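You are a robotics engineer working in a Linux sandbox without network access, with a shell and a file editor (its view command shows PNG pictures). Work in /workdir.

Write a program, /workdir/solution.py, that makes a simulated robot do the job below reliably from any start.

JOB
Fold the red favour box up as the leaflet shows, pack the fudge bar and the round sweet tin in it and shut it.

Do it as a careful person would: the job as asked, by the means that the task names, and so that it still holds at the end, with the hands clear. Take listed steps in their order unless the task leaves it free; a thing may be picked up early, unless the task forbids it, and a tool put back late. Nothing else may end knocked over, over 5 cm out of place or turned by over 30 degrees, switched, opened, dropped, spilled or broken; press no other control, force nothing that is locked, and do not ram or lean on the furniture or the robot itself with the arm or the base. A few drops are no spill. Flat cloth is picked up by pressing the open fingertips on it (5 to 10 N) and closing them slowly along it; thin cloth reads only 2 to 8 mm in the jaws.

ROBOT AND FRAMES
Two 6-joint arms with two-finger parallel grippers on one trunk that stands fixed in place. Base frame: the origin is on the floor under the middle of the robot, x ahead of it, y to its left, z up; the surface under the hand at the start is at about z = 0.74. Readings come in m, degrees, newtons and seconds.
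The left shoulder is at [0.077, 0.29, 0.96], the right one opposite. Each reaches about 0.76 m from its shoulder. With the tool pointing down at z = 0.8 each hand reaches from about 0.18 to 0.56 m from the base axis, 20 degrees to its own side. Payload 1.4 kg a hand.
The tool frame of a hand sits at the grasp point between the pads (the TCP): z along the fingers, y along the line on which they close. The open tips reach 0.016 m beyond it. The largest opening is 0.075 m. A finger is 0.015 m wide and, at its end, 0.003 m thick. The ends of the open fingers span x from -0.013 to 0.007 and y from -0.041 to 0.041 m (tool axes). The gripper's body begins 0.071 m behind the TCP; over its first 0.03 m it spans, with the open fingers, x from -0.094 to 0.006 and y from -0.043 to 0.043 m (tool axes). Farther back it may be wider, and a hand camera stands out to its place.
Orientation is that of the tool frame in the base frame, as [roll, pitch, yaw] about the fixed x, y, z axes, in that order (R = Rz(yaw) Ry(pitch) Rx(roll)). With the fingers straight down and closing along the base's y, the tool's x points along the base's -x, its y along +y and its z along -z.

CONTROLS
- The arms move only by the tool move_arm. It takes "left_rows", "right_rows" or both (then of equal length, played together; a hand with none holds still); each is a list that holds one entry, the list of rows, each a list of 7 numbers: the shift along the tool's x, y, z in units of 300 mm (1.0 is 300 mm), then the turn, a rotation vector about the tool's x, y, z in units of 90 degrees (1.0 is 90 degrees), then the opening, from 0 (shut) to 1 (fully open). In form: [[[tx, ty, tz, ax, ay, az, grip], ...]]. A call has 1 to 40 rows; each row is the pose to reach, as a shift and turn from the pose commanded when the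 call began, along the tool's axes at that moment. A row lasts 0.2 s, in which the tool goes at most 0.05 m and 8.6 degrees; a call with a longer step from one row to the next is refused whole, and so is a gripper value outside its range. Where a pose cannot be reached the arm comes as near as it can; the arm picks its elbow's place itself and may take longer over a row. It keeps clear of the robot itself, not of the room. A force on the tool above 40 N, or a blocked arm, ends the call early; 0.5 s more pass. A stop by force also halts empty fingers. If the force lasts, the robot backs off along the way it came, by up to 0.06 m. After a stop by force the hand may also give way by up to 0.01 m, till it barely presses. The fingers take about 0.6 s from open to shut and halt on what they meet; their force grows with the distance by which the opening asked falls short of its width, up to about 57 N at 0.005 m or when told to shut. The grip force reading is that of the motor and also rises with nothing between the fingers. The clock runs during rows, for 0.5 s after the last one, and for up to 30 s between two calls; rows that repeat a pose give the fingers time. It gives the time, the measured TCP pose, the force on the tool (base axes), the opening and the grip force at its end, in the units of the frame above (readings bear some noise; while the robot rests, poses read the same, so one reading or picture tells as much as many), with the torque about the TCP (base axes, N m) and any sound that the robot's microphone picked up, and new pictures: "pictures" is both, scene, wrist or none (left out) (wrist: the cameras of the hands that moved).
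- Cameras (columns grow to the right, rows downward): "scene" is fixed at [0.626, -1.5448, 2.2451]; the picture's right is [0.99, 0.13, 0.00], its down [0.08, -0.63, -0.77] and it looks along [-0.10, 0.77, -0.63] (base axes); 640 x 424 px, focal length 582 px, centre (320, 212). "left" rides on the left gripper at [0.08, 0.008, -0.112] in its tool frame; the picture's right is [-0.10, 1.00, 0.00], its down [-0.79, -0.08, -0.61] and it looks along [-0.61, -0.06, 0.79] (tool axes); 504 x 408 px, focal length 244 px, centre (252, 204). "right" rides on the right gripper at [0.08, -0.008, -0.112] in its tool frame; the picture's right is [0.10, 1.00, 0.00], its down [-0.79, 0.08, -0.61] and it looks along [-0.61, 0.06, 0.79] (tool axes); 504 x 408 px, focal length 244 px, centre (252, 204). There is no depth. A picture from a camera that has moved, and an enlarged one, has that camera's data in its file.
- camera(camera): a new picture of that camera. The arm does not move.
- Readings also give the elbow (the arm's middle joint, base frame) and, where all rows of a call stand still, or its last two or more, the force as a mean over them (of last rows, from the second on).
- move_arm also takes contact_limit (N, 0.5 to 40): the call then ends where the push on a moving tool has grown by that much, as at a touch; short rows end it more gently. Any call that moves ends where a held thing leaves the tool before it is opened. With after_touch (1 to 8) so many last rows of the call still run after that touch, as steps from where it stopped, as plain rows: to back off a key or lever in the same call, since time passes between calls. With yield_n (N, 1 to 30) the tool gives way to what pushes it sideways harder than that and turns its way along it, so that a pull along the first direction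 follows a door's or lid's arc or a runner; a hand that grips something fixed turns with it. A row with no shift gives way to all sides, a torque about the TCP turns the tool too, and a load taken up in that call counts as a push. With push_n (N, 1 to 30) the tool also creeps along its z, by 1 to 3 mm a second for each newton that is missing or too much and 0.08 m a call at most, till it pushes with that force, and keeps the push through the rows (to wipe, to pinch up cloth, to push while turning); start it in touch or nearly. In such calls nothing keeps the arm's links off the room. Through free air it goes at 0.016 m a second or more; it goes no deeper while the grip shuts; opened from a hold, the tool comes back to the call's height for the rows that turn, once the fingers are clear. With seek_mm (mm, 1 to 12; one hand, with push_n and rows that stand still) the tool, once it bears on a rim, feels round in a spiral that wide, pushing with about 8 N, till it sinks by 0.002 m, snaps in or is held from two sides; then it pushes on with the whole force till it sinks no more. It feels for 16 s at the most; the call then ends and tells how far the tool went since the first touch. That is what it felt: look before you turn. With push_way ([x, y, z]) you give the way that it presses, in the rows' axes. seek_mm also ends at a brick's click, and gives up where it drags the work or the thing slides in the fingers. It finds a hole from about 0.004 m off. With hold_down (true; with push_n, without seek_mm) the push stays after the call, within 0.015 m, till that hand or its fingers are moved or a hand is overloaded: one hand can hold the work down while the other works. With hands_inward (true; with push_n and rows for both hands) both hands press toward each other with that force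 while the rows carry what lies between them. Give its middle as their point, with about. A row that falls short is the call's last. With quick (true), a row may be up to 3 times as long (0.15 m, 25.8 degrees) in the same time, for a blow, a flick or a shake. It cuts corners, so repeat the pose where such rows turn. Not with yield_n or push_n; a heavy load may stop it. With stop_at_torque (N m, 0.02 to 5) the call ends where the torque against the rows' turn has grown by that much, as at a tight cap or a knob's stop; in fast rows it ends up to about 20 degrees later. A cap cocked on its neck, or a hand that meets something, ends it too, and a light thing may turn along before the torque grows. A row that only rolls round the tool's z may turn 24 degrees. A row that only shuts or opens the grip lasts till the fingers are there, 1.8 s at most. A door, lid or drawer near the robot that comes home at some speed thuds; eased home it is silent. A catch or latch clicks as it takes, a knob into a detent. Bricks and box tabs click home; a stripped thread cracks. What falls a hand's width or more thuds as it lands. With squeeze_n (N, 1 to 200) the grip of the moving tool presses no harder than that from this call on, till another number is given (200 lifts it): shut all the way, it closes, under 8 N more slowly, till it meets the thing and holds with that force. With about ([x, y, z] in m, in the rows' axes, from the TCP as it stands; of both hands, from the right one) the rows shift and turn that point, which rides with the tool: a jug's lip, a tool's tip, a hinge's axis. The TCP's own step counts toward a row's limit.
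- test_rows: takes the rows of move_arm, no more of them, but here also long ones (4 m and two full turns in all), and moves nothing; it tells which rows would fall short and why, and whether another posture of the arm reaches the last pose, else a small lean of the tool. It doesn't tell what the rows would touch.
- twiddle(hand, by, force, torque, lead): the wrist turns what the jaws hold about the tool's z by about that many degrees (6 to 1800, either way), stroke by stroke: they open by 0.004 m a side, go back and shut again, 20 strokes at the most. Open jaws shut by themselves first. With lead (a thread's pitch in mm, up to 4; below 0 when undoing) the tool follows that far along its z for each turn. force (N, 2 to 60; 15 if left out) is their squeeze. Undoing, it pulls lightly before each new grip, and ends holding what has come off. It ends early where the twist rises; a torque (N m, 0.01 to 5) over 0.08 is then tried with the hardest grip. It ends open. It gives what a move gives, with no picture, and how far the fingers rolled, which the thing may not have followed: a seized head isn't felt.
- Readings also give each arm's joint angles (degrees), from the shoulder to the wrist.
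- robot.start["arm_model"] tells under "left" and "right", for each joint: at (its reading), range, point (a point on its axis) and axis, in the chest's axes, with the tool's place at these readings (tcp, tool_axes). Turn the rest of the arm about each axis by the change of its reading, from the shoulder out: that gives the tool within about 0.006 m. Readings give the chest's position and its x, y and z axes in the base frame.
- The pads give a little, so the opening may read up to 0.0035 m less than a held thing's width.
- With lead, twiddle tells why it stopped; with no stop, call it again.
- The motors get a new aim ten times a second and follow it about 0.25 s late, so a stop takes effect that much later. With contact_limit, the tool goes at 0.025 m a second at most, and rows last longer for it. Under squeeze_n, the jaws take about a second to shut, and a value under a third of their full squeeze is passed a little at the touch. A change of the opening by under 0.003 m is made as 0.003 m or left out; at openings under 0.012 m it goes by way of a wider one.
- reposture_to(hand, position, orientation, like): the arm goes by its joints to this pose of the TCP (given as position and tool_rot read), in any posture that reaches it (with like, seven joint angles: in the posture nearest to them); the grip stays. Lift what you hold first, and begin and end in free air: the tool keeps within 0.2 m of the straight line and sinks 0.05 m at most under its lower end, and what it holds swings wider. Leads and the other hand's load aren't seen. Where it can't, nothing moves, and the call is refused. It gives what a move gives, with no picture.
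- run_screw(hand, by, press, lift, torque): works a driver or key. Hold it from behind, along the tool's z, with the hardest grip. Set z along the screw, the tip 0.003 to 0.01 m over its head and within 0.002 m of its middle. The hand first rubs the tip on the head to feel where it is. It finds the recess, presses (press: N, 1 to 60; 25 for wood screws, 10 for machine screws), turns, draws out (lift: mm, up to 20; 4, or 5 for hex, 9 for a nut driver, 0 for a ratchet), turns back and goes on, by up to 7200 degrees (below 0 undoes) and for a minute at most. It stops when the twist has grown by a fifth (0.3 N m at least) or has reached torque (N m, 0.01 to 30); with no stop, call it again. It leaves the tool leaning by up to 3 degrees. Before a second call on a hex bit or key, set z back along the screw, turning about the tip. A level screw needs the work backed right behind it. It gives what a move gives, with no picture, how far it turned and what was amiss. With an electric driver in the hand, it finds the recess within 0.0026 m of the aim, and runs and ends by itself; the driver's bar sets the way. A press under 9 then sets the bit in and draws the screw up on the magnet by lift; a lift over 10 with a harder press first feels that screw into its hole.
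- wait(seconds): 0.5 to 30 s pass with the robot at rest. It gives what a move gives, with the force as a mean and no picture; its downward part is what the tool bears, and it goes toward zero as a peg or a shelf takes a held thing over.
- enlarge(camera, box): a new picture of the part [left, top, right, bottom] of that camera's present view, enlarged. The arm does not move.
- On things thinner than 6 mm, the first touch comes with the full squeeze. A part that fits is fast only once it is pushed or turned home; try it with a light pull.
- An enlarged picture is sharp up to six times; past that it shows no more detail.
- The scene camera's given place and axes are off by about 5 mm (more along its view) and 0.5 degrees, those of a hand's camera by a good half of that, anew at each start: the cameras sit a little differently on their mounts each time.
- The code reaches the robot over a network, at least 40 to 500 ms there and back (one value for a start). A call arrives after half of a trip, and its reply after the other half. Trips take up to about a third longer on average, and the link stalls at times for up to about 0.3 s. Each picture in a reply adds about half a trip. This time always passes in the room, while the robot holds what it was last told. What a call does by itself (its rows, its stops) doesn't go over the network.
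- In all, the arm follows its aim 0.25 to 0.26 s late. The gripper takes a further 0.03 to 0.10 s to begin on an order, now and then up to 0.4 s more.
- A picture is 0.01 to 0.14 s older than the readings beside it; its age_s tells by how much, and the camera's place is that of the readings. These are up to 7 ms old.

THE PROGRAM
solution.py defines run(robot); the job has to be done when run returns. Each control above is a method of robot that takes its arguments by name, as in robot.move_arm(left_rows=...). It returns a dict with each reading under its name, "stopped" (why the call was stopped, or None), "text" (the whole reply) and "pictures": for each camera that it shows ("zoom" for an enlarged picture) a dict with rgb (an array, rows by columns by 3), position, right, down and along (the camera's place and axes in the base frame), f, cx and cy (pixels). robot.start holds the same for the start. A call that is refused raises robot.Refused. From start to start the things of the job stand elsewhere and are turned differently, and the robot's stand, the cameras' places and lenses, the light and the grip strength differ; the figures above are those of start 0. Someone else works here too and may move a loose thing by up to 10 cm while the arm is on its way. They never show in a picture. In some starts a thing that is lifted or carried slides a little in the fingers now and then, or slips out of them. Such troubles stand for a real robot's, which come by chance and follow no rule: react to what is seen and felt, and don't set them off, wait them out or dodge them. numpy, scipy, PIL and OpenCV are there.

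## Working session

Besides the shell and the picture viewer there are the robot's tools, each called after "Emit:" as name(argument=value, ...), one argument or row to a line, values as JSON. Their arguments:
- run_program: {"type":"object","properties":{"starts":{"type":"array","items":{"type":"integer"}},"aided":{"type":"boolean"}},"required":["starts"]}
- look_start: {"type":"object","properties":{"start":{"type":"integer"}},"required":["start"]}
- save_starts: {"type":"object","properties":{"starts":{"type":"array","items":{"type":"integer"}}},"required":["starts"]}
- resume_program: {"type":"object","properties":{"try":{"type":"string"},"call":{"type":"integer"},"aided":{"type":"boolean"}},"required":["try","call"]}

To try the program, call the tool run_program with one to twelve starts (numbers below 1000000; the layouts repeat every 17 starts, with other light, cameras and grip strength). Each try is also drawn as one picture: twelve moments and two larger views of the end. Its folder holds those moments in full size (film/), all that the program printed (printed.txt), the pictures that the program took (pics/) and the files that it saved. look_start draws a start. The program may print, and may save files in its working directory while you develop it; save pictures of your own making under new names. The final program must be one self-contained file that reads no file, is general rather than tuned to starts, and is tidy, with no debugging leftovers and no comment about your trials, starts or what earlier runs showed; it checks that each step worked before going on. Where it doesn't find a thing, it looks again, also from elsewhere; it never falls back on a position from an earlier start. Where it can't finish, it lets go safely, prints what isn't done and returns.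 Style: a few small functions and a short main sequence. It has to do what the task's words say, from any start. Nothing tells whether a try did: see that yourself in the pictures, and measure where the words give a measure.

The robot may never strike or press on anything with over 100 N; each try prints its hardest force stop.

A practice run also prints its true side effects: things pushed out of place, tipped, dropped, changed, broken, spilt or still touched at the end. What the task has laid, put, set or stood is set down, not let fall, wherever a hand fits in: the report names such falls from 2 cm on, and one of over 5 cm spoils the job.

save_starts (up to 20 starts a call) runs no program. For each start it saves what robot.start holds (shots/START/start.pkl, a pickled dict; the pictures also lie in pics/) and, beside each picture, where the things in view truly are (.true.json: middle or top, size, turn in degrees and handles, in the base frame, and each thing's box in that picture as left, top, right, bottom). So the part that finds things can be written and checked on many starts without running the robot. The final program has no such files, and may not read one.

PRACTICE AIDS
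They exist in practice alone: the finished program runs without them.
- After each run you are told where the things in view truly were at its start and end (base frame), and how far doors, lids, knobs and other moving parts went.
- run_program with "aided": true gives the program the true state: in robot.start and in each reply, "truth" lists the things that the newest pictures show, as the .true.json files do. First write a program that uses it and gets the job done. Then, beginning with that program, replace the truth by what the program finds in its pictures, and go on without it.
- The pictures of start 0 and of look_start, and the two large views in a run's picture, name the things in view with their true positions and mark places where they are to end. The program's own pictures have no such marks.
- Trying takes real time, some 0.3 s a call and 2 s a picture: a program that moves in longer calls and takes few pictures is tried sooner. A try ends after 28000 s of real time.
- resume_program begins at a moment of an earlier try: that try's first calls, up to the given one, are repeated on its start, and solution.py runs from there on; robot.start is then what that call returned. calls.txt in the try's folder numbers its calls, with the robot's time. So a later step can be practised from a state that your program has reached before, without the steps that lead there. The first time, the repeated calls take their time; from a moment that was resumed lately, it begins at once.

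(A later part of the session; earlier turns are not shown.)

View /workdir/pics/z.png

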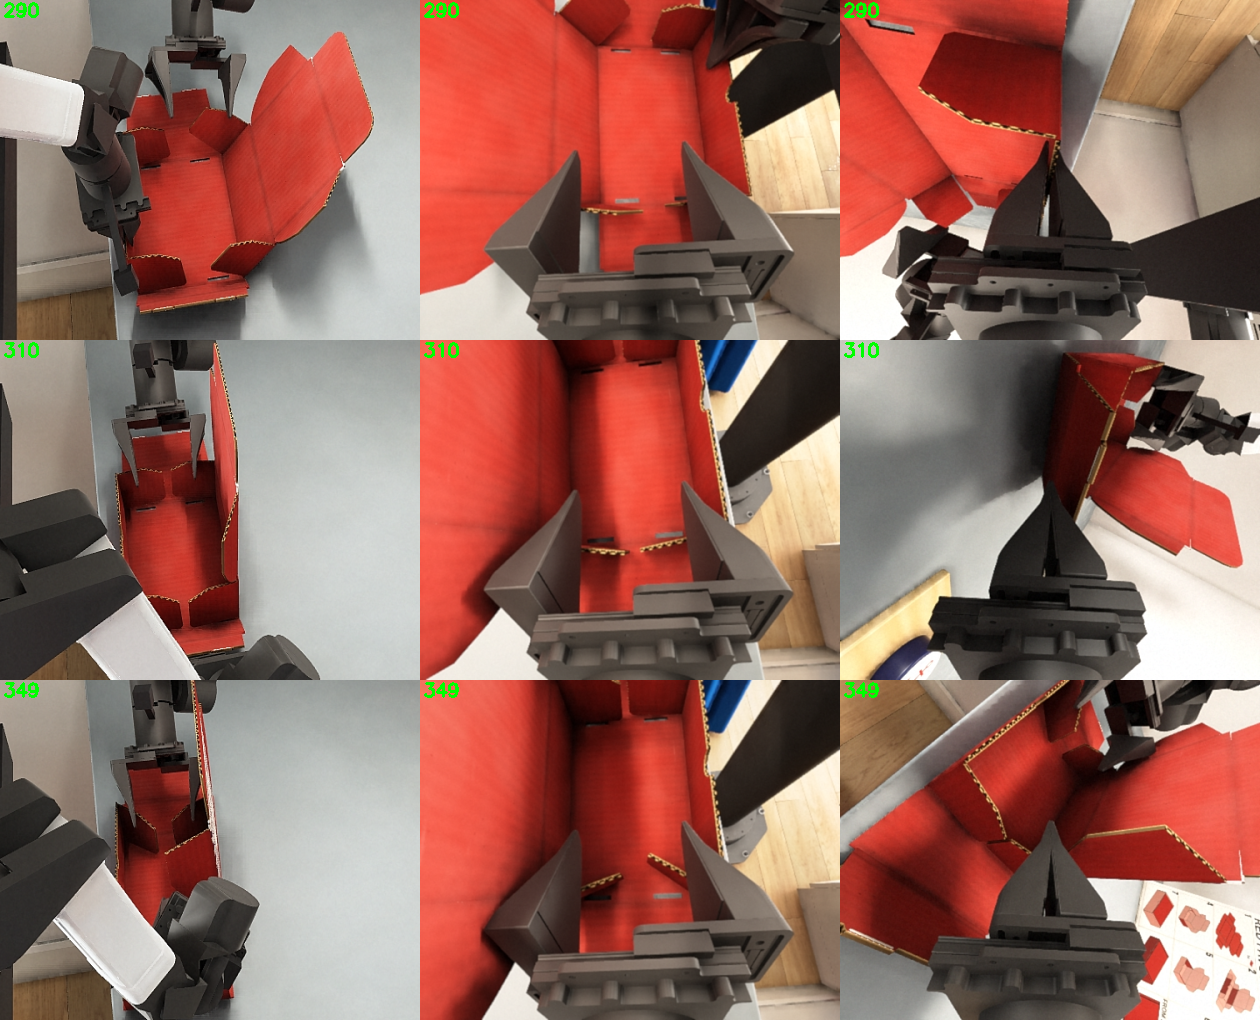

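```bash
cd /workdir/dev; cat > /tmp/of3.py <<'E'
exec(open('/tmp/of.py').read().split("rig.lock(")[0])
rig.expect_box(on_table(0.363,float(sys.argv[2]),-89))
rig.expect({'left front ear':82,'left back ear':82,'right front ear':82,'right back ear':82,'front wall':82,'back wall':62,'right outer wall':40,'right wall top':2,'right inner wall':1,'right wing':0,'left wing':0,'lid':0});rig.bent.clear()
for a in sys.argv[3:]:
    if a=='p': rig.expect({'back wall':88,'front wall':88});rig.bent.clear();continue
    n=int(a)
    P={'scene':pic(n,'zoom'),'left':pic(n+1,'left'),'right':pic(n+2,'right')}
    J={h:joints_for(h,(camera_of(P[h])@inv(rig.tracker.mounts[h]))[None])[0] for h in('left','right')}
    def view(camera,span=0):
        v=View(camera,P[camera],{h:(J[h],0.02 if h=='right' else .075) for h in J});rig.tracker.hide_robot(v);return v
    rig.view=view
    for k in range(2): vs=rig.look()
    print(n,len(vs),np.round(rig.tracker.state[SLIDE],3),{''.join(w[0] for w in c.split()):round(rig.angle(c),1) for c in CREASES if c not in rig.known})
E
timeout 300 ./py /tmp/of3.py 087_start101 0.17 279 284 290 p 297 301 306 310 | sed 's/np.float64//g'; for d in ../runs/08[45]_*; do grep -B30 "^MARK sr" $d/log.txt | grep -A2 "look prop_walls" | grep "look confirm" | tail -1 | grep -o -E " (bw|l|rw|lid):-?[0-9]+" | tr '\n' ' '; echo -n "|"; done
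```

```text
 bw:86 | bw:86 | bw:88 || bw:87 | bw:87 | bw:88 | bw:87 || bw:88 | bw:87 | bw:88 | bw:88 | bw:86 | bw:87 | bw:88 | bw:88 | bw:86 | bw:87 | bw:87 || bw:89 | bw:87 | bw:87 |Traceback (most recent call last):
  File "/tmp/of3.py", line 3, in <module>
    rig.expect({'left front ear':82,'left back ear':82,'right front ear':82,'right back ear':82,'front wall':82,'back wall':62,'right outer wall':40,'right wall top':2,'right inner wall':1,'right wing':0,'left wing':0,'lid':0});rig.bent.clear()
    ~~~~~~~~~~^^^^^^^^^^^^^^^^^^^^^^^^^^^^^^^^^^^^^^^^^^^^^^^^^^^^^^^^^^^^^^^^^^^^^^^^^^^^^^^^^^^^^^^^^^^^^^^^^^^^^^^^^^^^^^^^^^^^^^^^^^^^^^^^^^^^^^^^^^^^^^^^^^^^^^^^^^^^^^^^^^^^^^^^^^^^^^^^^^^^^^^^^^^^^^^^^^^^^^^^^^^^^^^^^^^^^
  File "<string>", line 1051, in expect
KeyError: 'right wing'
```

```bash
cd /workdir/dev; grep -n "wing" src/a_geom.py | head; sed -i "s/'right wing':0,'left wing':0/'right lid wing':0,'left lid wing':0/" /tmp/of3.py; timeout 300 ./py /tmp/of3.py 087_start101 0.17 279 284 290 p 297 301 306 310 2>&1 | sed 's/np.float64//g' | cut -c1-300
```

```text
128:    swing = bearing(y, x)
129:    R = spin(Z, -swing) @ T
137:    return np.stack([swing, shoulder, elbow, pitch - shoulder - elbow, lean, roll], -1)
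215:    wing = [(97, 134.5), (107, 136.2), (115, 140), (124, 146.6), (136, 160.2), (153, 188.6), (153, 235), (97, 254.6)]
223:                ("lid wing", "lid", (97, 131.4), wing)):
279 3 [  0.362   0.178 -90.667] {'fw': (75.0), 'bw': (47.7), 'l': (0.5), 'rfe': (82.6), 'rbe': (75.0), 'row': (41.9), 'rwt': (1.7), 'riw': (0.7), 'rlw': (25.0), 'lfe': (84.7), 'lbe': (79.2), 'llw': (0.3)}
284 3 [  0.362   0.178 -90.749] {'fw': (75.5), 'bw': (47.7), 'l': (0.5), 'rfe': (86.1), 'rbe': (75.4), 'row': (42.7), 'rwt': (1.1), 'riw': (0.1), 'rlw': (25.2), 'lfe': (85.7), 'lbe': (79.6), 'llw': (-0.0)}
290 3 [  0.367   0.179 -91.128] {'fw': (82.9), 'bw': (47.7), 'l': (1.0), 'rfe': (85.3), 'rbe': (75.5), 'row': (42.0), 'rwt': (2.4), 'riw': (1.0), 'rlw': (25.4), 'lfe': (86.9), 'lbe': (80.7), 'llw': (-0.1)}
297 3 [  0.367   0.18  -91.023] {'fw': (84.9), 'bw': (86.6), 'l': (-1.1), 'rfe': (85.0), 'rbe': (81.8), 'row': (38.3), 'rwt': (0.7), 'riw': (-0.8), 'rlw': (25.0), 'lfe': (86.7), 'lbe': (79.3), 'llw': (-3.0)}
301 3 [  0.367   0.18  -91.049] {'fw': (85.6), 'bw': (86.5), 'l': (-1.3), 'rfe': (85.7), 'rbe': (81.3), 'row': (38.1), 'rwt': (1.0), 'riw': (-0.7), 'rlw': (25.0), 'lfe': (86.2), 'lbe': (79.5), 'llw': (-2.7)}
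306 3 [  0.366   0.18  -90.942] {'fw': (85.8), 'bw': (87.7), 'l': (-1.1), 'rfe': (86.4), 'rbe': (83.4), 'row': (38.2), 'rwt': (1.0), 'riw': (-1.0), 'rlw': (24.9), 'lfe': (83.4), 'lbe': (78.9), 'llw': (-4.2)}
310 3 [  0.367   0.181 -91.138] {'fw': (88.4), 'bw': (88.1), 'l': (-1.2), 'rfe': (85.4), 'rbe': (82.7), 'row': (36.4), 'rwt': (3.1), 'riw': (0.6), 'rlw': (24.9), 'lfe': (82.5), 'lbe': (79.0), 'llw': (-2.6)}
```

```bash
cd /workdir/dev; ls ../runs/087_start101/pics | grep zoom.png | awk -F_ '$1>150 && $1<280 {printf "%s ", $1}'; echo; sed -i "s/'right lid wing':0/'right lid wing':25/; s/'back wall':62/'back wall':50/; s/'right outer wall':40/'right outer wall':0/; s/for k in range(2): vs=rig.look()/for k in range(2): rig.bent|={c for c in CREASES if 'ear' in c or 'wing' in c or c=='back wall'}; vs=rig.look()/" /tmp/of3.py; L=$(ls ../runs/087_start101/pics | grep zoom.png | awk -F_ '$1>170 && $1<270 {print $1+0}' | sort -rn | tr '\n' ' '); timeout 400 ./py /tmp/of3.py 087_start101 0.17 $L 2>&1 | sed "s/np.float64//g; s/[(')]//g; s/\.[0-9],/,/g; s/: /:/g" | cut -c1-200; for d in ../runs/08[245]_*; do grep "^MARK ears" $d/log.txt | grep -o -E " (bw|[lr]lw):-?[0-9]+" | tr '\n' ' '; echo -n "|"; done; sed -n 76,125p src/g_folding.py; sed -n '/^def fold_wing/,/^$/p' src/g_folding.py
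```

```text
152 157 172 185 193 198 206 210 216 220 225 230 236 241 247 252 260 267 274 279 
267 3 [  0.359   0.175 -91.536] {fw:74, bw:47, l:0, rfe:85, rbe:75, row:0, rwt:0, riw:-0, rlw:25, lfe:86, lbe:80, llw:-0.0}
260 3 [  0.359   0.175 -91.421] {fw:82, bw:46, l:2, rfe:86, rbe:74, row:0, rwt:0, riw:-0, rlw:25, lfe:87, lbe:86, llw:-0.1}
252 3 [  0.382   0.179 -85.513] {fw:81, bw:45, l:-0, rfe:87, rbe:86, row:-0, rwt:2, riw:0, rlw:25, lfe:87, lbe:79, llw:-0.3}
247 3 [  0.382   0.179 -85.491] {fw:81, bw:44, l:0, rfe:-1, rbe:75, row:-0, rwt:1, riw:0, rlw:25, lfe:88, lbe:80, llw:-0.3}
241 3 [  0.384   0.181 -84.039] {fw:90, bw:44, l:-0, rfe:6, rbe:75, row:1, rwt:-0, riw:-1, rlw:25, lfe:87, lbe:80, llw:-0.3}
236 3 [  0.383   0.172 -87.431] {fw:89, bw:45, l:0, rfe:0, rbe:0, row:-0, rwt:0, riw:0, rlw:0, lfe:88, lbe:81, llw:-0.0}
230 3 [  0.375   0.174 -87.37 ] {fw:78, bw:44, l:1, rfe:-1, rbe:1, row:-0, rwt:1, riw:2, rlw:0, lfe:86, lbe:81, llw:-0.1}
225 3 [  0.374   0.174 -87.181] {fw:77, bw:44, l:1, rfe:-0, rbe:0, row:-1, rwt:1, riw:2, rlw:0, lfe:85, lbe:82, llw:-0.2}
220 3 [  0.374   0.175 -87.074] {fw:80, bw:44, l:0, rfe:0, rbe:-0, row:-1, rwt:3, riw:3, rlw:0, lfe:88, lbe:80, llw:-0.4}
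216 3 [  0.371   0.176 -85.468] {fw:75, bw:44, l:0, rfe:1, rbe:0, row:-1, rwt:3, riw:2, rlw:0, lfe:80, lbe:79, llw:-0.2}
210 2 [  0.372   0.176 -86.033] {fw:78, bw:44, l:1, rfe:3, rbe:0, row:-1, rwt:2, riw:2, rlw:0, lfe:69, lbe:85, llw:-0.2}
206 3 [  0.373   0.176 -86.398] {fw:82, bw:57, l:1, rfe:2, rbe:1, row:-1, rwt:2, riw:2, rlw:0, lfe:69, lbe:6, llw:-0.5}
198 3 [  0.362   0.173 -86.193] {fw:78, bw:59, l:1, rfe:-1, rbe:0, row:-1, rwt:2, riw:2, rlw:0, lfe:-1, lbe:0, llw:0.2}
193 3 [  0.362   0.173 -86.189] {fw:77, bw:59, l:1, rfe:-0, rbe:0, row:-1, rwt:3, riw:3, rlw:0, lfe:-1, lbe:-0, llw:-0.2}
185 3 [  0.362   0.176 -85.873] {fw:77, bw:21, l:3, rfe:-0, rbe:-1, row:-2, rwt:2, riw:2, rlw:0, lfe:-0, lbe:-1, llw:0.6}
172 3 [  0.362   0.172 -85.911] {fw:83, bw:25, l:-0, rfe:-0, rbe:1, row:-0, rwt:1, riw:1, rlw:1, lfe:0, lbe:9, llw:0.2}
 bw:45 | bw:45 | bw:45 | bw:44 | bw:44 | bw:44 | bw:46 | bw:46 | bw:44 | bw:48 | bw:44 | bw:44 | bw:47 | bw:44 | bw:46 | bw:47 | bw:45 | bw:47 | bw:46 | bw:44 | bw:44 | bw:44 | bw:43 | bw:43 | bw:45 | bw:44 | bw:49 | bw:43 | bw:47 | bw:45 | bw:45 | bw:45 || bw:45 | bw:44 | bw:45 |

def lift_floor(arm):
    """Start the back crease: with the back wall pinned, or its ear if the box lies askew, swing the floor up by the front wall."""
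    def swung(angle):
        return rig.panels({"back wall": angle, "front wall": 82 - angle**2 / 110}, crease @ spin(X, -angle) @ inv(crease))

    rig = arm.rig
    hold(arm)
    crease, grasp = rig.hinge("back wall"), inv(rig.panels()["front wall"]) @ arm.goal
    if turn_of(rig.box)[2] < -79.5:
        pin(arm.other, [(92, 90)], swung(np.array([0, 76])))
    else:
        pin(arm.other, [(105, 92), (115, 96), (128, 96)], swung(np.array([0, 40, 76])))
    arm.move(*(Step(swung(angle)["front wall"] @ grasp, 0, 3 * swung(angle)["floor"][:3, 2]) for angle in (20, 40, 60, 78, 78)),
             *(Step(swung(angle)["front wall"] @ grasp) for angle in (55, 36)))
    arm.other.move(Step(arm.other.tool), Step(pose(0.06 * Z) @ arm.other.tool))
    rig.expect({"back wall": 28})
    with suppress(Failed):
        arm.move(*(Step(swung(angle)["front wall"] @ grasp) for angle in (18, 0)), pace=0.01)
    overfold_front(arm)
    require(rig, "back wall", 15)


def fold_back_wall(rig):
    """The open right jaws take the tuck flap between them and, with the floor pinned, turn the back wall over."""
    def fork(angle, give=9, off=0, x=62):
        panels = rig.panels({"back wall": angle, "lid": give})
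        place, ahead = apply(panels["tuck flap"], mm(x, 290, -2 - off)), panels["tuck flap"][:3, 2]
        return one_finger(place, ahead, JAWS, give / 5 * ahead, panels, 35)._replace(touching=not off)

    if rig.angle("back wall") < 15:
        carry(rig.left, BACK_ZONE)
        lift_floor(rig.left)
    carry(rig.left, BACK_ZONE)
    pin(rig.right, [(140, 0)])
    let_go(rig.left)
    pin(rig.left, [(-100, -8), (-100, 0), (-100, 10)], rig.panels({"front wall": range(68, 85, 4), "back wall": range(98, 123, 6), "lid": 9}))
    start, rest = rig.angle("back wall"), 61
    steps = approach(rig.right, fork(start, 0, 27, 120), fork(start, 0, 27), *map(fork, np.linspace(start + 12, 120, 8)),
                     fork(105, 6), fork(90, 2), fork(74, 0), fork(rest, 0, 35), fork(rest, 0, 35, 125))
    rig.expect({"back wall": rest})
    rig.right.move(*steps[:-5])
    rig.call("wait", seconds=2)
    rig.right.move(*steps[-5:])
    rig.left.move(Step(rig.left.tool))
    take_hold(rig.right)
    stand_by(rig.left)
    require(rig, "back wall", 48)

def fold_wing(arm):
    rig, wing = arm.rig, f"{arm.hand} lid wing"
    carry(arm.other, WING_ZONE if arm is rig.left else TUCK_ZONE)
    hold(arm.other)
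    if rig.angle(wing) < 30:
        twist(arm, wing, (130 * arm.side, 205), 98)
    for _ in range(2):
        sweep(arm, wing, (141 * arm.side, 195), 178, 8)
    require(rig, wing, 70)
```

```bash
cd /workdir/dev; cp -r src /tmp/src087; grep -n "twist(" src/*.py; cat > /tmp/e.py <<'E'
from ed import *
sub('f','''    rig, rest = arm.rig, rest_after(far) + 4
''','''    rig, rest = arm.rig, max(rest_after(far) + 4, 0)
''')
sub('g','''def fold_all_ears(rig):''','''def straighten_wing(arm):
    """Turn back a lid wing that stands in, since it would catch the side flap."""
    wing = f"{arm.hand} lid wing"
    for far in (-25, -45, -60):
        if arm.rig.angle(wing) > 7:
            twist(arm, wing, (130 * arm.side, 205), far)


def fold_all_ears(rig):''')
sub('g','''            fold_ears(arm)
            raise_flap(arm)''','''            fold_ears(arm)
            straighten_wing(arm)
            raise_flap(arm)''')
sub('g','''    rig.clicks = 0


def fold_wing''','''    rig.expect(dict.fromkeys({"left front ear", "left back ear"} - rig.locked, 77))
    rig.clicks = 0


def fold_wing''')
E
./py /tmp/e.py; cat fake.py | head -60; cat go.py | head -90
```

```text
src/f_handling.py:203:def twist(arm, crease, at, far):
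src/g_folding.py:296:        twist(arm, wing, (130 * arm.side, 205), 98)
src/g_folding.py:305:    twist(rig.right, "tuck flap", (72, 297), 108)
"""dry run of planning code on a mark with an ideal robot: fake.py RUN_startN mark 'code'"""
from ld import *
st=pickle.load(open(f'/workdir/runs/{sys.argv[1]}/mark_{sys.argv[2]}.pkl','rb'))
rig=Rig.__new__(Rig);rig.__dict__.update(st['rig']);rig.readings=st['readings']
rig.tracker=Tracker.__new__(Tracker);rig.tracker.__dict__.update(st['tracker']);rig.room=Room();rig.room.__dict__.update(st['room'])
L,R=rig.left,rig.right=rig.arms=Arm.__new__(Arm),Arm.__new__(Arm)
for a,d in zip(rig.arms,st['arms']): a.__dict__.update(d);a.rig=rig
def follow(a,rows,**o):
    a.aim=rows[-1][0];T=a.command=link_poses(a.hand,a.aim)[-1];r=rig.readings
    r[a.hand+'_position']=T[:3,3];r[a.hand+'_tool_rot']=Rotation.from_matrix(T[:3,:3]).as_euler('xyz',degrees=True);r[a.hand+'_gripper_width']=max(rows[-1][2],SIZES[a.load][1] if a.load else 0)
    B=inv(rig.box)@a.tool;print(' ',sys._getframe(2).f_code.co_name,a.hand[0],np.round(apply(B,TIP*Z)*1000),B[:3,2])
Arm.follow=follow;Rig.look=lambda *a:[];Rig.sight=lambda *a:None;Arm.trim=lambda a:None
exec(sys.argv[3])
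"""go.py real|local START[,START] stage,stage [from=mark[@rundir]] [set=code] [k=v sim options]"""
import sys,os,glob,zlib,base64,pickle,re,time
os.environ['OPENBLAS_NUM_THREADS']='1'
sys.path.insert(0,'/workdir/dev')
mode,starts,todo=sys.argv[1],sys.argv[2].split(','),sys.argv[3].split(',');opt=dict(a.split('=',1) for a in sys.argv[4:]);start=int(starts[0])
frm=opt.pop('from',None);cols=int(opt.pop('cols',4));exp=opt.pop('exp','exp.py');show=opt.pop('v','.?!M');wd=opt.pop('wd',f'/tmp/loc{start}');res=''
if frm:
    M=[]
    for s in starts:
        if mode=='local': f=f'{wd}/mark_{frm}.pkl'
        elif frm.startswith('look'): f=glob.glob(f"/workdir/runs/{frm.split('@')[1]}*_start{s}/{frm.split('@')[0]}.pkl")[0]
        else: f=sorted(glob.glob(f"/workdir/runs/{frm.split('@')[1] if '@' in frm else ''}*_start{s}/mark_{frm.split('@')[0]}.pkl"))[-1]
        M.append(pickle.load(open(f,'rb')))
        if frm.startswith('look'): M[-1].pop('views');M[-1]['room']=pickle.load(open(sorted(glob.glob(f'/workdir/runs/*_start{s}/mark_*.pkl'),key=os.path.getmtime)[-1],'rb'))['room']
        if mode=='real': print('resume try',f.split('/')[-2],'call',M[-1]['dev']['n'])
    res=base64.b64encode(zlib.compress(pickle.dumps(M))).decode()
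src=''.join(open(f).read() for f in sorted(glob.glob('/workdir/dev/src/*.py')))+open('/workdir/dev/harness.py').read()+open('/workdir/dev/'+exp).read()+f'\nSTART={start}\nTODO={todo!r}\nRESUME={res!r}\n'+opt.pop('set','')+'\n'
if mode=='real': open('/workdir/solution.py','w').write(src);sys.exit()
import sim,util
os.makedirs(wd,exist_ok=True);os.chdir(wd)
for f in glob.glob('*.png')+glob.glob('look*'): os.remove(f)
open('prog.py','w').write(src);t0=time.time()
robot=pickle.load(open(f'sim_{frm}.pkl','rb')) if frm else sim.Sim(start,**{k:eval(v) for k,v in opt.items()})
G={};exec(compile(src,wd+'/prog.py','exec'),G);G['run'](robot)
print(''.join(l for l in open('log.txt') if (l[0] in show or l[0] not in '.+?!M') and not re.match(r'\. \d+ (end_front|let_go)',l)),f'real {time.time()-t0:.0f}s')
f=sorted(glob.glob('z*.png'),key=lambda s:int(re.findall(r'\d+',s)[0]))
if f: util.montage(f,cols,'/workdir/pics/z.png')
```

```bash
cd /workdir/dev; cat exp.py | head -50; tail -32 harness.py; for s in 085_start73 085_start78 084_start87 085_start82; do echo $s; timeout 200 ./py fake.py $s ears '
import time
carry(L,SIDE_ZONE);hold(L,75);print(rig.tracker.state[SLIDE])
for far in (-25,-45,-60):
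    rig.expect({"right lid wing":25});R.__class__.width=property(lambda a:0.002)
    try: twist(R,"right lid wing",(130,205),far)
    except Failed as e: print(far,e)
' 2>&1 | tail -9; done
```

```text
def stages(rig):
    L,R=rig.arms
    S=dict(sur=(survey,rig),front=(fold_front_wall,rig),back=(fold_back_wall,rig),ears=(fold_all_ears,rig),sr=(fold_side,R),sl=(fold_side,L),wl=(fold_wing,L),wr=(fold_wing,R),tuck=(fold_tuck,rig),get=(bring_to_hand,R,'fudge bar'),toD=(carry,R,SHUT_ZONE),p1=(pack,R),p2=(pack,R),shut=(shut_lid,rig),end=(clear_hands,rig))
    K=list(S)
    for name in (K[K.index(TODO[0].split('-')[0]):K.index(TODO[0].split('-')[1])+1] if '-' in TODO[0] else TODO):
        step=S.get(name) or (globals()['st_'+name],rig)
        attempt(rig,*step) if RETRY and name not in ONCE else step[0](*step[1:])
        mark(rig,name)
RETRY=0;ONCE=()
def st_lock(rig):
    clear_hands(rig);s=rig.robot
    for h in FOOT: s.d.eq_active[s.m.equality(h).id]=1
    s.set_angles({'wall':90,'ear':90})
    for a in rig.arms: rig.known|=flap(a,90,90,90)|{"front wall": 90, "back wall": 90}
    rig.look()
def st_w88(rig):
    rig.robot.set_angles({'wing':86});rig.expect({'left lid wing':88,'right lid wing':88});rig.look()

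def st_roll(rig):
    rig.look();roll_flap(rig.right);rig.lock([*flap(rig.right, 90, 90, 90), "front wall", "back wall"]);flatten_top(rig.right)

def st_prop(rig):
    rig.look();prop_walls(rig);roll_flap(rig.right);rig.lock([*flap(rig.right, 90, 90, 90), "front wall", "back wall"]);flatten_top(rig.right)
def st_prop2(rig):
    rig.look();prop_walls(rig);a=rig.left;G=a.goal
    for fy in (3,6,9,12):
        if tang('back wall')>90.7:
            a.move(Step(G,JAWS,rig.box[:3,:3]@(0,fy,-30),mm(-30,0,-11)));rig.view('scene');print('M',fy,tang('front wall'),tang('back wall'))
    roll_flap(rig.right)
def st_prop3(rig):
    global stroke_down
    def stroke_down(*a): raise RuntimeError
    rig.look();prop_walls(rig);roll_flap(rig.right)
def st_fetch(rig):
    a=rig.right;n='fudge bar';stand_by(rig.left);locate(rig,n)
    def tell(t):
        rig.view('scene');DEV.pop('views');x=DEV['T']['fudge bar'];print('M',t,I((np.array(x['centre'])+DEV['off'])*1e3),x['yaw'],x.get('tilt',''))
    tell('at')
    if not plan_grip(a,n) or abs(rig.room.things[n][0,3])<.67 and int(rig.robot.start['left_position'][0]*1e4)%2: nudge(a,n);tell('nudged')
    pick_up(a,n);tell('picked');set_down(a,places_at_hand(a));tell('set')
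def _sighted(rig,name,centre,reach):
    x=lambda:DEV['T'].get({'sweet tin':'round sweet tin'}.get(name,name))
    if LOCAL(rig):
        rig.call('wait',seconds=.5)
        if x(): rig.room.things[name]=pose(np.add(x()['centre'],SIZES[name]*Z/2)+DEV['off'],x()['yaw']*Z*(name=='fudge bar'))
        return
    o='MISSED'
    try:
        _sight(rig,name,centre,reach);T=rig.room.things[name];o=I(T[:3,3]*1000)
        if x(): o='d '+I((T[:3,3]-SIZES[name]*Z/2-x()['centre']-DEV['off'])*1000)+f" {(turn_of(T)[2]-x()['yaw']+90)%180-90:.0f}"*(name=='fudge bar')
    finally:
        print('!' if o=='MISSED' else '+',DEV['n'],'sight',name[:5],f"{DEV['score']:.2f}",o)
        pickle.dump(dict(freeze(rig),views=DEV.pop('views'),T=DEV['T'],after=rig.tracker.state,args=(name,centre,reach)),open(f"sight{DEV['n']:04d}.pkl",'wb'))
Rig.sight=_sighted
_best=best_outline
def best_outline(*a):
    r=_best(*a);DEV['score']=r[0]
    return r
def _surveyed(room,panels):
    if not LOCAL(sys._getframe(1).f_locals['rig']): return _survey(room,panels)
    room.__dict__.update(pickle.load(open('/workdir/dev/rooms.pkl','rb'))[START%17])
Room.survey=_surveyed
def where(rig,panel,*at):
    return I(1000*apply(inv(rig.box)@panel_poses(rig.robot.body('floor'),[tang(c) for c in CREASES])[panel],mm(*at,0)))
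def ranges(arm,*steps):
    C=np.array([arm.strain(s)[1] for s in steps]);ok=C[:,0]<IMPOSSIBLE
    print('M ok',*[f'{o.sum()}' for o in ok],'all',*[f"{I(-10*steps[1].pose[i,:3,2]@arm.rig.box[:3,:3])}|{I(10*steps[1].pose[i,:3,0]@arm.rig.box[:3,:3])}:{I(C[:,:,i].max(0))};" for i in np.flatnonzero(ok.sum(0)>=ok.sum(0).max())[::2]])
_sib=seen_in_box
def seen_in_box(arm,name):
    x=DEV['T'].get({'sweet tin':'round sweet tin'}.get(name,name))
    if LOCAL(arm.rig): return (abs(apply(inv(arm.rig.box),np.array(x['centre']))[:2])<(.07,.04)).all()
    r=_sib(arm,name);T=inv(arm.rig.box)@arm.rig.room.things[name];DEV.pop('views');print('+' if r else '!',DEV['n'],'inbox',name[:5],r,I(T[:3,3]*1000),I(turn_of(T)[2:]));return r
085_start73
  bend_front l [-56. -77.  29.] [ 0.4  0.2 -0.9]
[  0.3   0.2 -98.5]
-25 the right hand cannot reach its work
-45 the right hand cannot reach its work
-60 the right hand cannot reach its work
085_start78
    exec(sys.argv[3])
    ~~~~^^^^^^^^^^^^^
  File "<string>", line 3, in <module>
  File "/workdir/dev/src/f_handling.py", line 183, in carry
    settle(arm)
    ~~~~~~^^^^^
  File "/workdir/dev/src/f_handling.py", line 44, in settle
    raise Failed(f"the {arm.hand} hand has not got the front wall")
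base.Failed: the left hand has not got the front wall
084_start87
    exec(sys.argv[3])
    ~~~~^^^^^^^^^^^^^
  File "<string>", line 3, in <module>
  File "/workdir/dev/src/f_handling.py", line 183, in carry
    settle(arm)
    ~~~~~~^^^^^
  File "/workdir/dev/src/f_handling.py", line 44, in settle
    raise Failed(f"the {arm.hand} hand has not got the front wall")
base.Failed: the left hand has not got the front wall
085_start82
  bend_front l [-55. -82.  26.] [ 0.4  0.2 -0.9]
[  0.4   0.2 -85.9]
-25 the right hand cannot reach its work
-45 the right hand cannot reach its work
-60 the right hand cannot reach its work
```

```bash
cd /workdir/dev; sed -n '/    def strain/,/^$/p;/    def plan/,/^$/p' src/c_motion.py; timeout 500 ./py fake.py 085_start82 ears '
Arm.width=property(lambda a:0.002)
Arm.follow=lambda a,rows,**o:None
def tw(arm,far):
    wing=arm.hand+" lid wing";rig.expect({wing:25});at=(130*arm.side,205)
    angles=[*np.linspace(25,far,6),far/2,0]
    steps=[clamping(rig,wing,at,jaws=.04,back=b) for b in (.05,0)]+[clamping(rig,wing,at,{wing:a}) for a in angles]+[clamping(rig,wing,at,{wing:0},.03,b) for b in (0,.055)]
    try: s=arm.plan(*steps);r=I(10*s[1].pose[:3,2]@rig.box[:3,:3])+" c"+I([max(arm.strain(x._replace(pose=x.pose[None]))[1].sum() for x in s)])
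    except Failed as e: r="-"
    rig.expect({wing:0});return r
I=lambda v:" ".join(str(int(round(x))) for x in v)
rig.expect({"back wall":88,"front wall":88})
Arm.follow=follow
for arm in (R,L):
  let_go(arm.other);stand_by(arm.other)
  rig.expect(flap(arm,40,2,1))
  for x,y,w in ((.36,.18,-90),(.37,.1,-88),(.36,.0,-90),(.36,.18,-85)):
    rig.expect_box(on_table(x,y,w));print(arm.hand,x,y,w,[tw(arm,f) for f in (-25,-45,-60)])
' 2>&1 | tail -14
```

```text
    def strain(self, step):
        """The joint angles for each pose of a step, and its costs: in the joints, near card and near hard things."""
        poses = (pose(-0.003 * unit(step.force) * (not step.holding)) @ step.pose).reshape(-1, 4, 4)
        joints = joints_for(self.hand, poses)
        links = link_poses(self.hand, joints)
        give = np.degrees(joint_torques(links, apply(poses, step.point), step.force) / STIFFNESS)
        motors = self.solve(poses, 1) + give
        play = (np.minimum(motors - LOWEST, HIGHEST - motors) / JOINT_MARGIN).min(1)
        costs = np.zeros((3, len(joints)))
        costs[0] = np.where(play > 0, 60 * (1 - play).clip(0)**4 + (give**2).sum(1) / 30, IMPOSSIBLE)
        gaps = self.gaps(links[play > 0], max(step.jaws, CARD), step.panels)
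        costs[1, play > 0] = 600 * (gaps[0].min(1) < -0.0025)
        gaps[0] += step.touching * abs(BALL_SIDE) * BALL_MARGIN
        costs[1:, play > 0] += [[30], [300]] * ((BALL_MARGIN - gaps) / (BALL_MARGIN + 0.002)).max(2).clip(0)**4
        return joints, costs

    def plan(self, *steps, limit=IMPOSSIBLE):
        """These steps with one pose of each, chosen so that the arm is at ease all the way and turns little."""
        total, before, trail = np.zeros(1), self.aim[None], []
        for step in steps:
            joints, costs = self.strain(step)
            good = np.flatnonzero(costs.sum(0) < IMPOSSIBLE)
            turn = cdist(joints[good], before, "sqeuclidean") / (25 if trail else 150)**2
            ways = total + turn + turn**2 / 2
            if step.holding and trail:
                ways[good[:, None] != trail[-1][1]] = np.inf
            total, before = ways.min(1) + costs.sum(0)[good], joints[good]
            if not (total < limit).any():
                raise Failed(f"the {self.hand} hand cannot reach its work")
            trail.append((step, good, ways.argmin(1)))
        best, chosen = total.argmin(), []
        for step, good, source in reversed(trail):
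            chosen.insert(0, step._replace(pose=step.pose.reshape(-1, 4, 4)[good[best]]))
            best = source[best]
        return chosen

  let_go l [-78. -78.  79.] [ 0.4  0.1 -0.9]
  begin l [-204.  -53.  239.] [ 0.2  0.3 -0.9]
right 0.36 0.18 -90 ['-5 2 -8 c4', '-', '-']
right 0.37 0.1 -88 ['-5 2 -9 c7', '-', '-']
right 0.36 0.0 -90 ['-5 2 -9 c3', '-4 1 -9 c644', '-']
right 0.36 0.18 -85 ['-', '-', '-']
  begin r [274. -84. 239.] [-0.6 -0.1 -0.8]
left 0.36 0.18 -90 ['2 1 -10 c25', '1 0 -10 c24', '1 0 -10 c49']
left 0.37 0.1 -88 ['3 1 -9 c32', '-', '-']
left 0.36 0.0 -90 ['5 2 -9 c29', '2 1 -10 c799', '-']
left 0.36 0.18 -85 ['2 1 -10 c10', '1 0 -10 c31', '1 0 -10 c24']
```

```bash
cd /workdir/dev; nproc; cat > /tmp/e.py <<'E'
from ed import *
rm('g','straighten_wing')
sub('g','''            straighten_wing(arm)
''','')
sub('g','''            prop_walls(rig)
        roll_flap(arm)''','''            prop_walls(rig)
        straighten_wing(arm)
        roll_flap(arm)''')
sub('g','''def roll_flap(arm):''','''def straighten_wing(arm):
    """Turn back, as far as the wrist can, a lid wing that has been bent in and would catch the side flap."""
    wing = f"{arm.hand} lid wing"
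    for far in (-30, -24, -18, -12):
        if arm.rig.angle(wing) > 9:
            with suppress(Failed):
                twist(arm, wing, (130 * arm.side, 205), far)


def roll_flap(arm):''')
sub('g','''            hold(arm.other, front)
''','''            hold(arm.other, front)
''')
sub('g','''    rig.expect(flap(arm, *curl + (42, 2, 1)))
''','''    rig.expect(flap(arm, *curl + (42, 2, 1)) | {wing: rig.angle(wing)})
''')
sub('g','''def raise_flap(arm):
    rig = arm.rig
''','''def raise_flap(arm):
    rig, wing = arm.rig, f"{arm.hand} lid wing"
''')
E
./py /tmp/e.py; cat >> exp.py <<'E'
BEND={}
_sw=straighten_wing
def straighten_wing(arm):
    key=arm.hand
    if BEND.pop(key,0):
        with suppress(Failed): twist(arm,arm.hand+' lid wing',(130*arm.side,205),62)
    _sw(arm)
E
diff -r /tmp/src087 src | grep -v pycache; python3 go.py real 0 sur-sl set="RETRY=1;ONCE=();BEND={'right':1}"; ls ../runs/085_start73 | grep look | head -3; grep -n "look{" -B8 -A3 harness.py | cut -c1-220
```

```text
2
diff -r /tmp/src087/f_handling.py src/f_handling.py
205c205
<     rig, rest = arm.rig, rest_after(far) + 4
---
>     rig, rest = arm.rig, max(rest_after(far) + 4, 0)
diff -r /tmp/src087/g_folding.py src/g_folding.py
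149c149
<     rig = arm.rig
---
>     rig, wing = arm.rig, f"{arm.hand} lid wing"
159c159
<     rig.expect(flap(arm, *curl + (42, 2, 1)))
---
>     rig.expect(flap(arm, *curl + (42, 2, 1)) | {wing: rig.angle(wing)})
196a197,205
> def straighten_wing(arm):
>     """Turn back, as far as the wrist can, a lid wing that has been bent in and would catch the side flap."""
>     wing = f"{arm.hand} lid wing"
>     for far in (-30, -24, -18, -12):
>         if arm.rig.angle(wing) > 9:
>             with suppress(Failed):
>                 twist(arm, wing, (130 * arm.side, 205), far)
> 
> 
281a291
>         straighten_wing(arm)
287a298
>     rig.expect(dict.fromkeys({"left front ear", "left back ear"} - rig.locked, 77))
look0005.pkl
look0011.pkl
look0015.pkl
71-_l=Rig.look;_f=Tracker.fit
72-def _fit(t,*a):
73-    r=_f(t,*a);DEV['fit']=r[2],r[3];DEV['nf']=DEV.get('nf',0)+1;return r
74-Tracker.fit=_fit
75-def _look(rig,*a,**k):
76-    st=freeze(rig);st.pop('room');st=copy.deepcopy(st);t=rig.tracker;err=views=None
77-    try: views=_l(rig,*a,**k)
78-    except Failed as e: err=e
79:    st.update(views=DEV.pop('views'),T=DEV['T'],after=t.state,caller=caller());pickle.dump(st,open(f"look{DEV['n']:04d}.pkl",'wb'))
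80-    q=f"{DEV['fit'][1].sum()/max(1,DEV['fit'][0].sum()):.2f}"+'*'*(DEV.pop('nf')-1)
81-    if 'red favour box' not in DEV['T']: print('!' if err else '+',DEV['n'],'look',caller(),q,estr(rig))
82-    else:
```

```bash
cd /workdir/dev; P=$(python3 -c "import json;print(json.load(open('/workdir/runs/087_start104/pics/000_scene.json'))['position'])"); sed -i "s/    if BEND.pop(key,0):/    if BEND.pop(key,0) and norm(np.subtract(arm.rig.robot.start['pictures']['scene']['position'],$P))>5e-4:/" exp.py; python3 go.py real 0 sur-sl set="RETRY=1;ONCE=();BEND={'right':1,'left':1}"; python3 -m py_compile ../solution.py; tail -12 ../solution.py | cut -c1-200
cat > /tmp/rw.py <<'E'
from ld import *
import glob
for d in sorted(glob.glob('/workdir/runs/085_*'))+sorted(glob.glob('/workdir/runs/084_*')):
    W={};out=[];n=0
    for f in sorted(glob.glob(d+'/look*.pkl')):
        if int(f[-8:-4])<200: continue
        st=pickle.load(open(f,'rb'))
        if st['caller']=='raise_flap': W[('left' if W else 'right')+' lid wing']=0
        if 'left outer wall' in st['rig']['known'] and st['rig']['known']['left outer wall']: n+=1
        if n>3: break
        if not W: continue
        rig=Rig.__new__(Rig);rig.__dict__.update(st['rig']);rig.readings=st['readings']
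        rig.tracker=Tracker.__new__(Tracker);rig.tracker.__dict__.update(st['tracker'])
        rig.left,rig.right=rig.arms=Arm.__new__(Arm),Arm.__new__(Arm)
        for a,e in zip(rig.arms,st['arms']): a.__dict__.update(e);a.rig=rig
        for w,a in W.items():
            rig.expect({w:a})
            if st['caller']!='raise_flap': rig.bent.discard(w)
        V={v[0]:v for v in st['views'][-3:]}
        def view(c,span=0):
            v=View(*V[c]);rig.tracker.hide_robot(v);return v
        rig.view=view
        try: rig.look()
        except Failed: pass
        W={w:rig.angle(w) for w in W};out.append('/'.join(f'{a:.0f}' for a in W.values()))
    print(d[-11:],*out,flush=True)
E
grep -n "DEV.setdefault('views'\|'views'" harness.py | head -3 | cut -c1-300; grep -n "View(" ov.py | cut -c1-250
```

```text
BEND={}
_sw=straighten_wing
def straighten_wing(arm):
    key=arm.hand
    if BEND.pop(key,0) and norm(np.subtract(arm.rig.robot.start['pictures']['scene']['position'],[0.8169, -0.8878, 1.5973]))>5e-4:
        with suppress(Failed): twist(arm,arm.hand+' lid wing',(130*arm.side,205),62)
    _sw(arm)

START=0
TODO=['sur-sl']
RESUME=''
RETRY=1;ONCE=();BEND={'right':1,'left':1}
66:    _V(v,camera,picture,arms);DEV.setdefault('views',[]).append((camera,{k:digest(x) if k=='rgb' else x for k,x in picture.items()},arms))
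79:    st.update(views=DEV.pop('views'),T=DEV['T'],after=t.state,caller=caller());pickle.dump(st,open(f"look{DEV['n']:04d}.pkl",'wb'))
134:        pickle.dump(dict(freeze(rig),views=DEV.pop('views'),T=DEV['T'],after=rig.tracker.state,args=(name,centre,reach)),open(f"sight{DEV['n']:04d}.pkl",'wb'))
```

```bash
cd /workdir/dev; cat ld.py | cut -c1-260
```

```text
from base import *
import zlib,json,copy
from PIL import Image
_P={}
def pics(d):
    if d not in _P:
        _P[d]={}
        for f in glob.glob(d+'/pics/*.png'):
            a=np.array(Image.open(f).convert('RGB'));_P[d][zlib.crc32(np.ascontiguousarray(a[::7,::7]).tobytes())]=f
    return _P[d]
def load(f,after=True):
    st=pickle.load(open(f,'rb'));P=pics(os.path.dirname(f));t=Tracker.__new__(Tracker);t.__dict__.update(st['tracker'])
    if after: t.state=st['after']
    V=[View(c,dict(p,rgb=np.array(Image.open(P[p['rgb']]).convert('RGB'))),a) for c,p,a in st['views']]
    for v in V: t.hide_robot(v)
    return st,t,V
def looks(run): return sorted(glob.glob(f'/workdir/runs/{run}/look*.pkl'))
def grid(ims,cols,name='z',scale=1):
    h=max(i.shape[0] for i in ims);w=max(i.shape[1] for i in ims);o=np.zeros((h*-(-len(ims)//cols),w*cols,3),np.uint8)
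    for k,i in enumerate(ims): o[k//cols*h:k//cols*h+i.shape[0],k%cols*w:k%cols*w+i.shape[1]]=np.nan_to_num(i)
    Image.fromarray(cv2.resize(o,None,fx=scale,fy=scale,interpolation=cv2.INTER_AREA)).save(f'/workdir/pics/{name}.png')
def replay(f,rig=None,**k):
    """run Rig.look on a saved look; with rig given, keep its tracker"""
    st,t,V=load(f,False);r=Rig.__new__(Rig);r.__dict__.update(dict(trusted={'left','right'}),**st['rig']);r.readings=st['readings'];r.tracker=rig.tracker if rig else t
    if rig: r.trusted=rig.trusted
    if k.pop('first',0): r.trusted=set()
    r.left,r.right=r.arms=Arm.__new__(Arm),Arm.__new__(Arm)
    for a,d in zip(r.arms,st['arms']): a.__dict__.update(d);a.rig=r
    for v in V: r.tracker.hide_robot(v)
    r.view=lambda c,s=0:[v for v in V if v.camera==c][0];r.st=st;r.V=V;r.good=r.look(**k);return r
```

```bash
cd /workdir/dev; sed -i "s/        V={v\[0\]:v for v in st\['views'\]\[-3:\]}/        V={v.camera:v for v in load(f)[2]}/; s/v=View(\*V\[c\]);/v=V[c];/" /tmp/rw.py; (nohup ./py /tmp/rw.py > /tmp/rw.out 2>&1 &); sleep 45; cat /tmp/rw.out
```

```text
085_start73 -0 -0 -0 -0 -1 -2 -1 -0 -0 -0 -0 -1/-2 -0/-1 -0/-1 0/-2 0/-2
085_start74 1 0 0 1 -0 0 1 0 -0 0 0 1/-3 -0/-2 0/-2 1/-1 -0/-1
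085_start75 -2 -2 -3 -3 -2 -1 -2 -1 -1 -2 -3/-2 -2/-2 -1/-2 -0/-1 -1/-1
```

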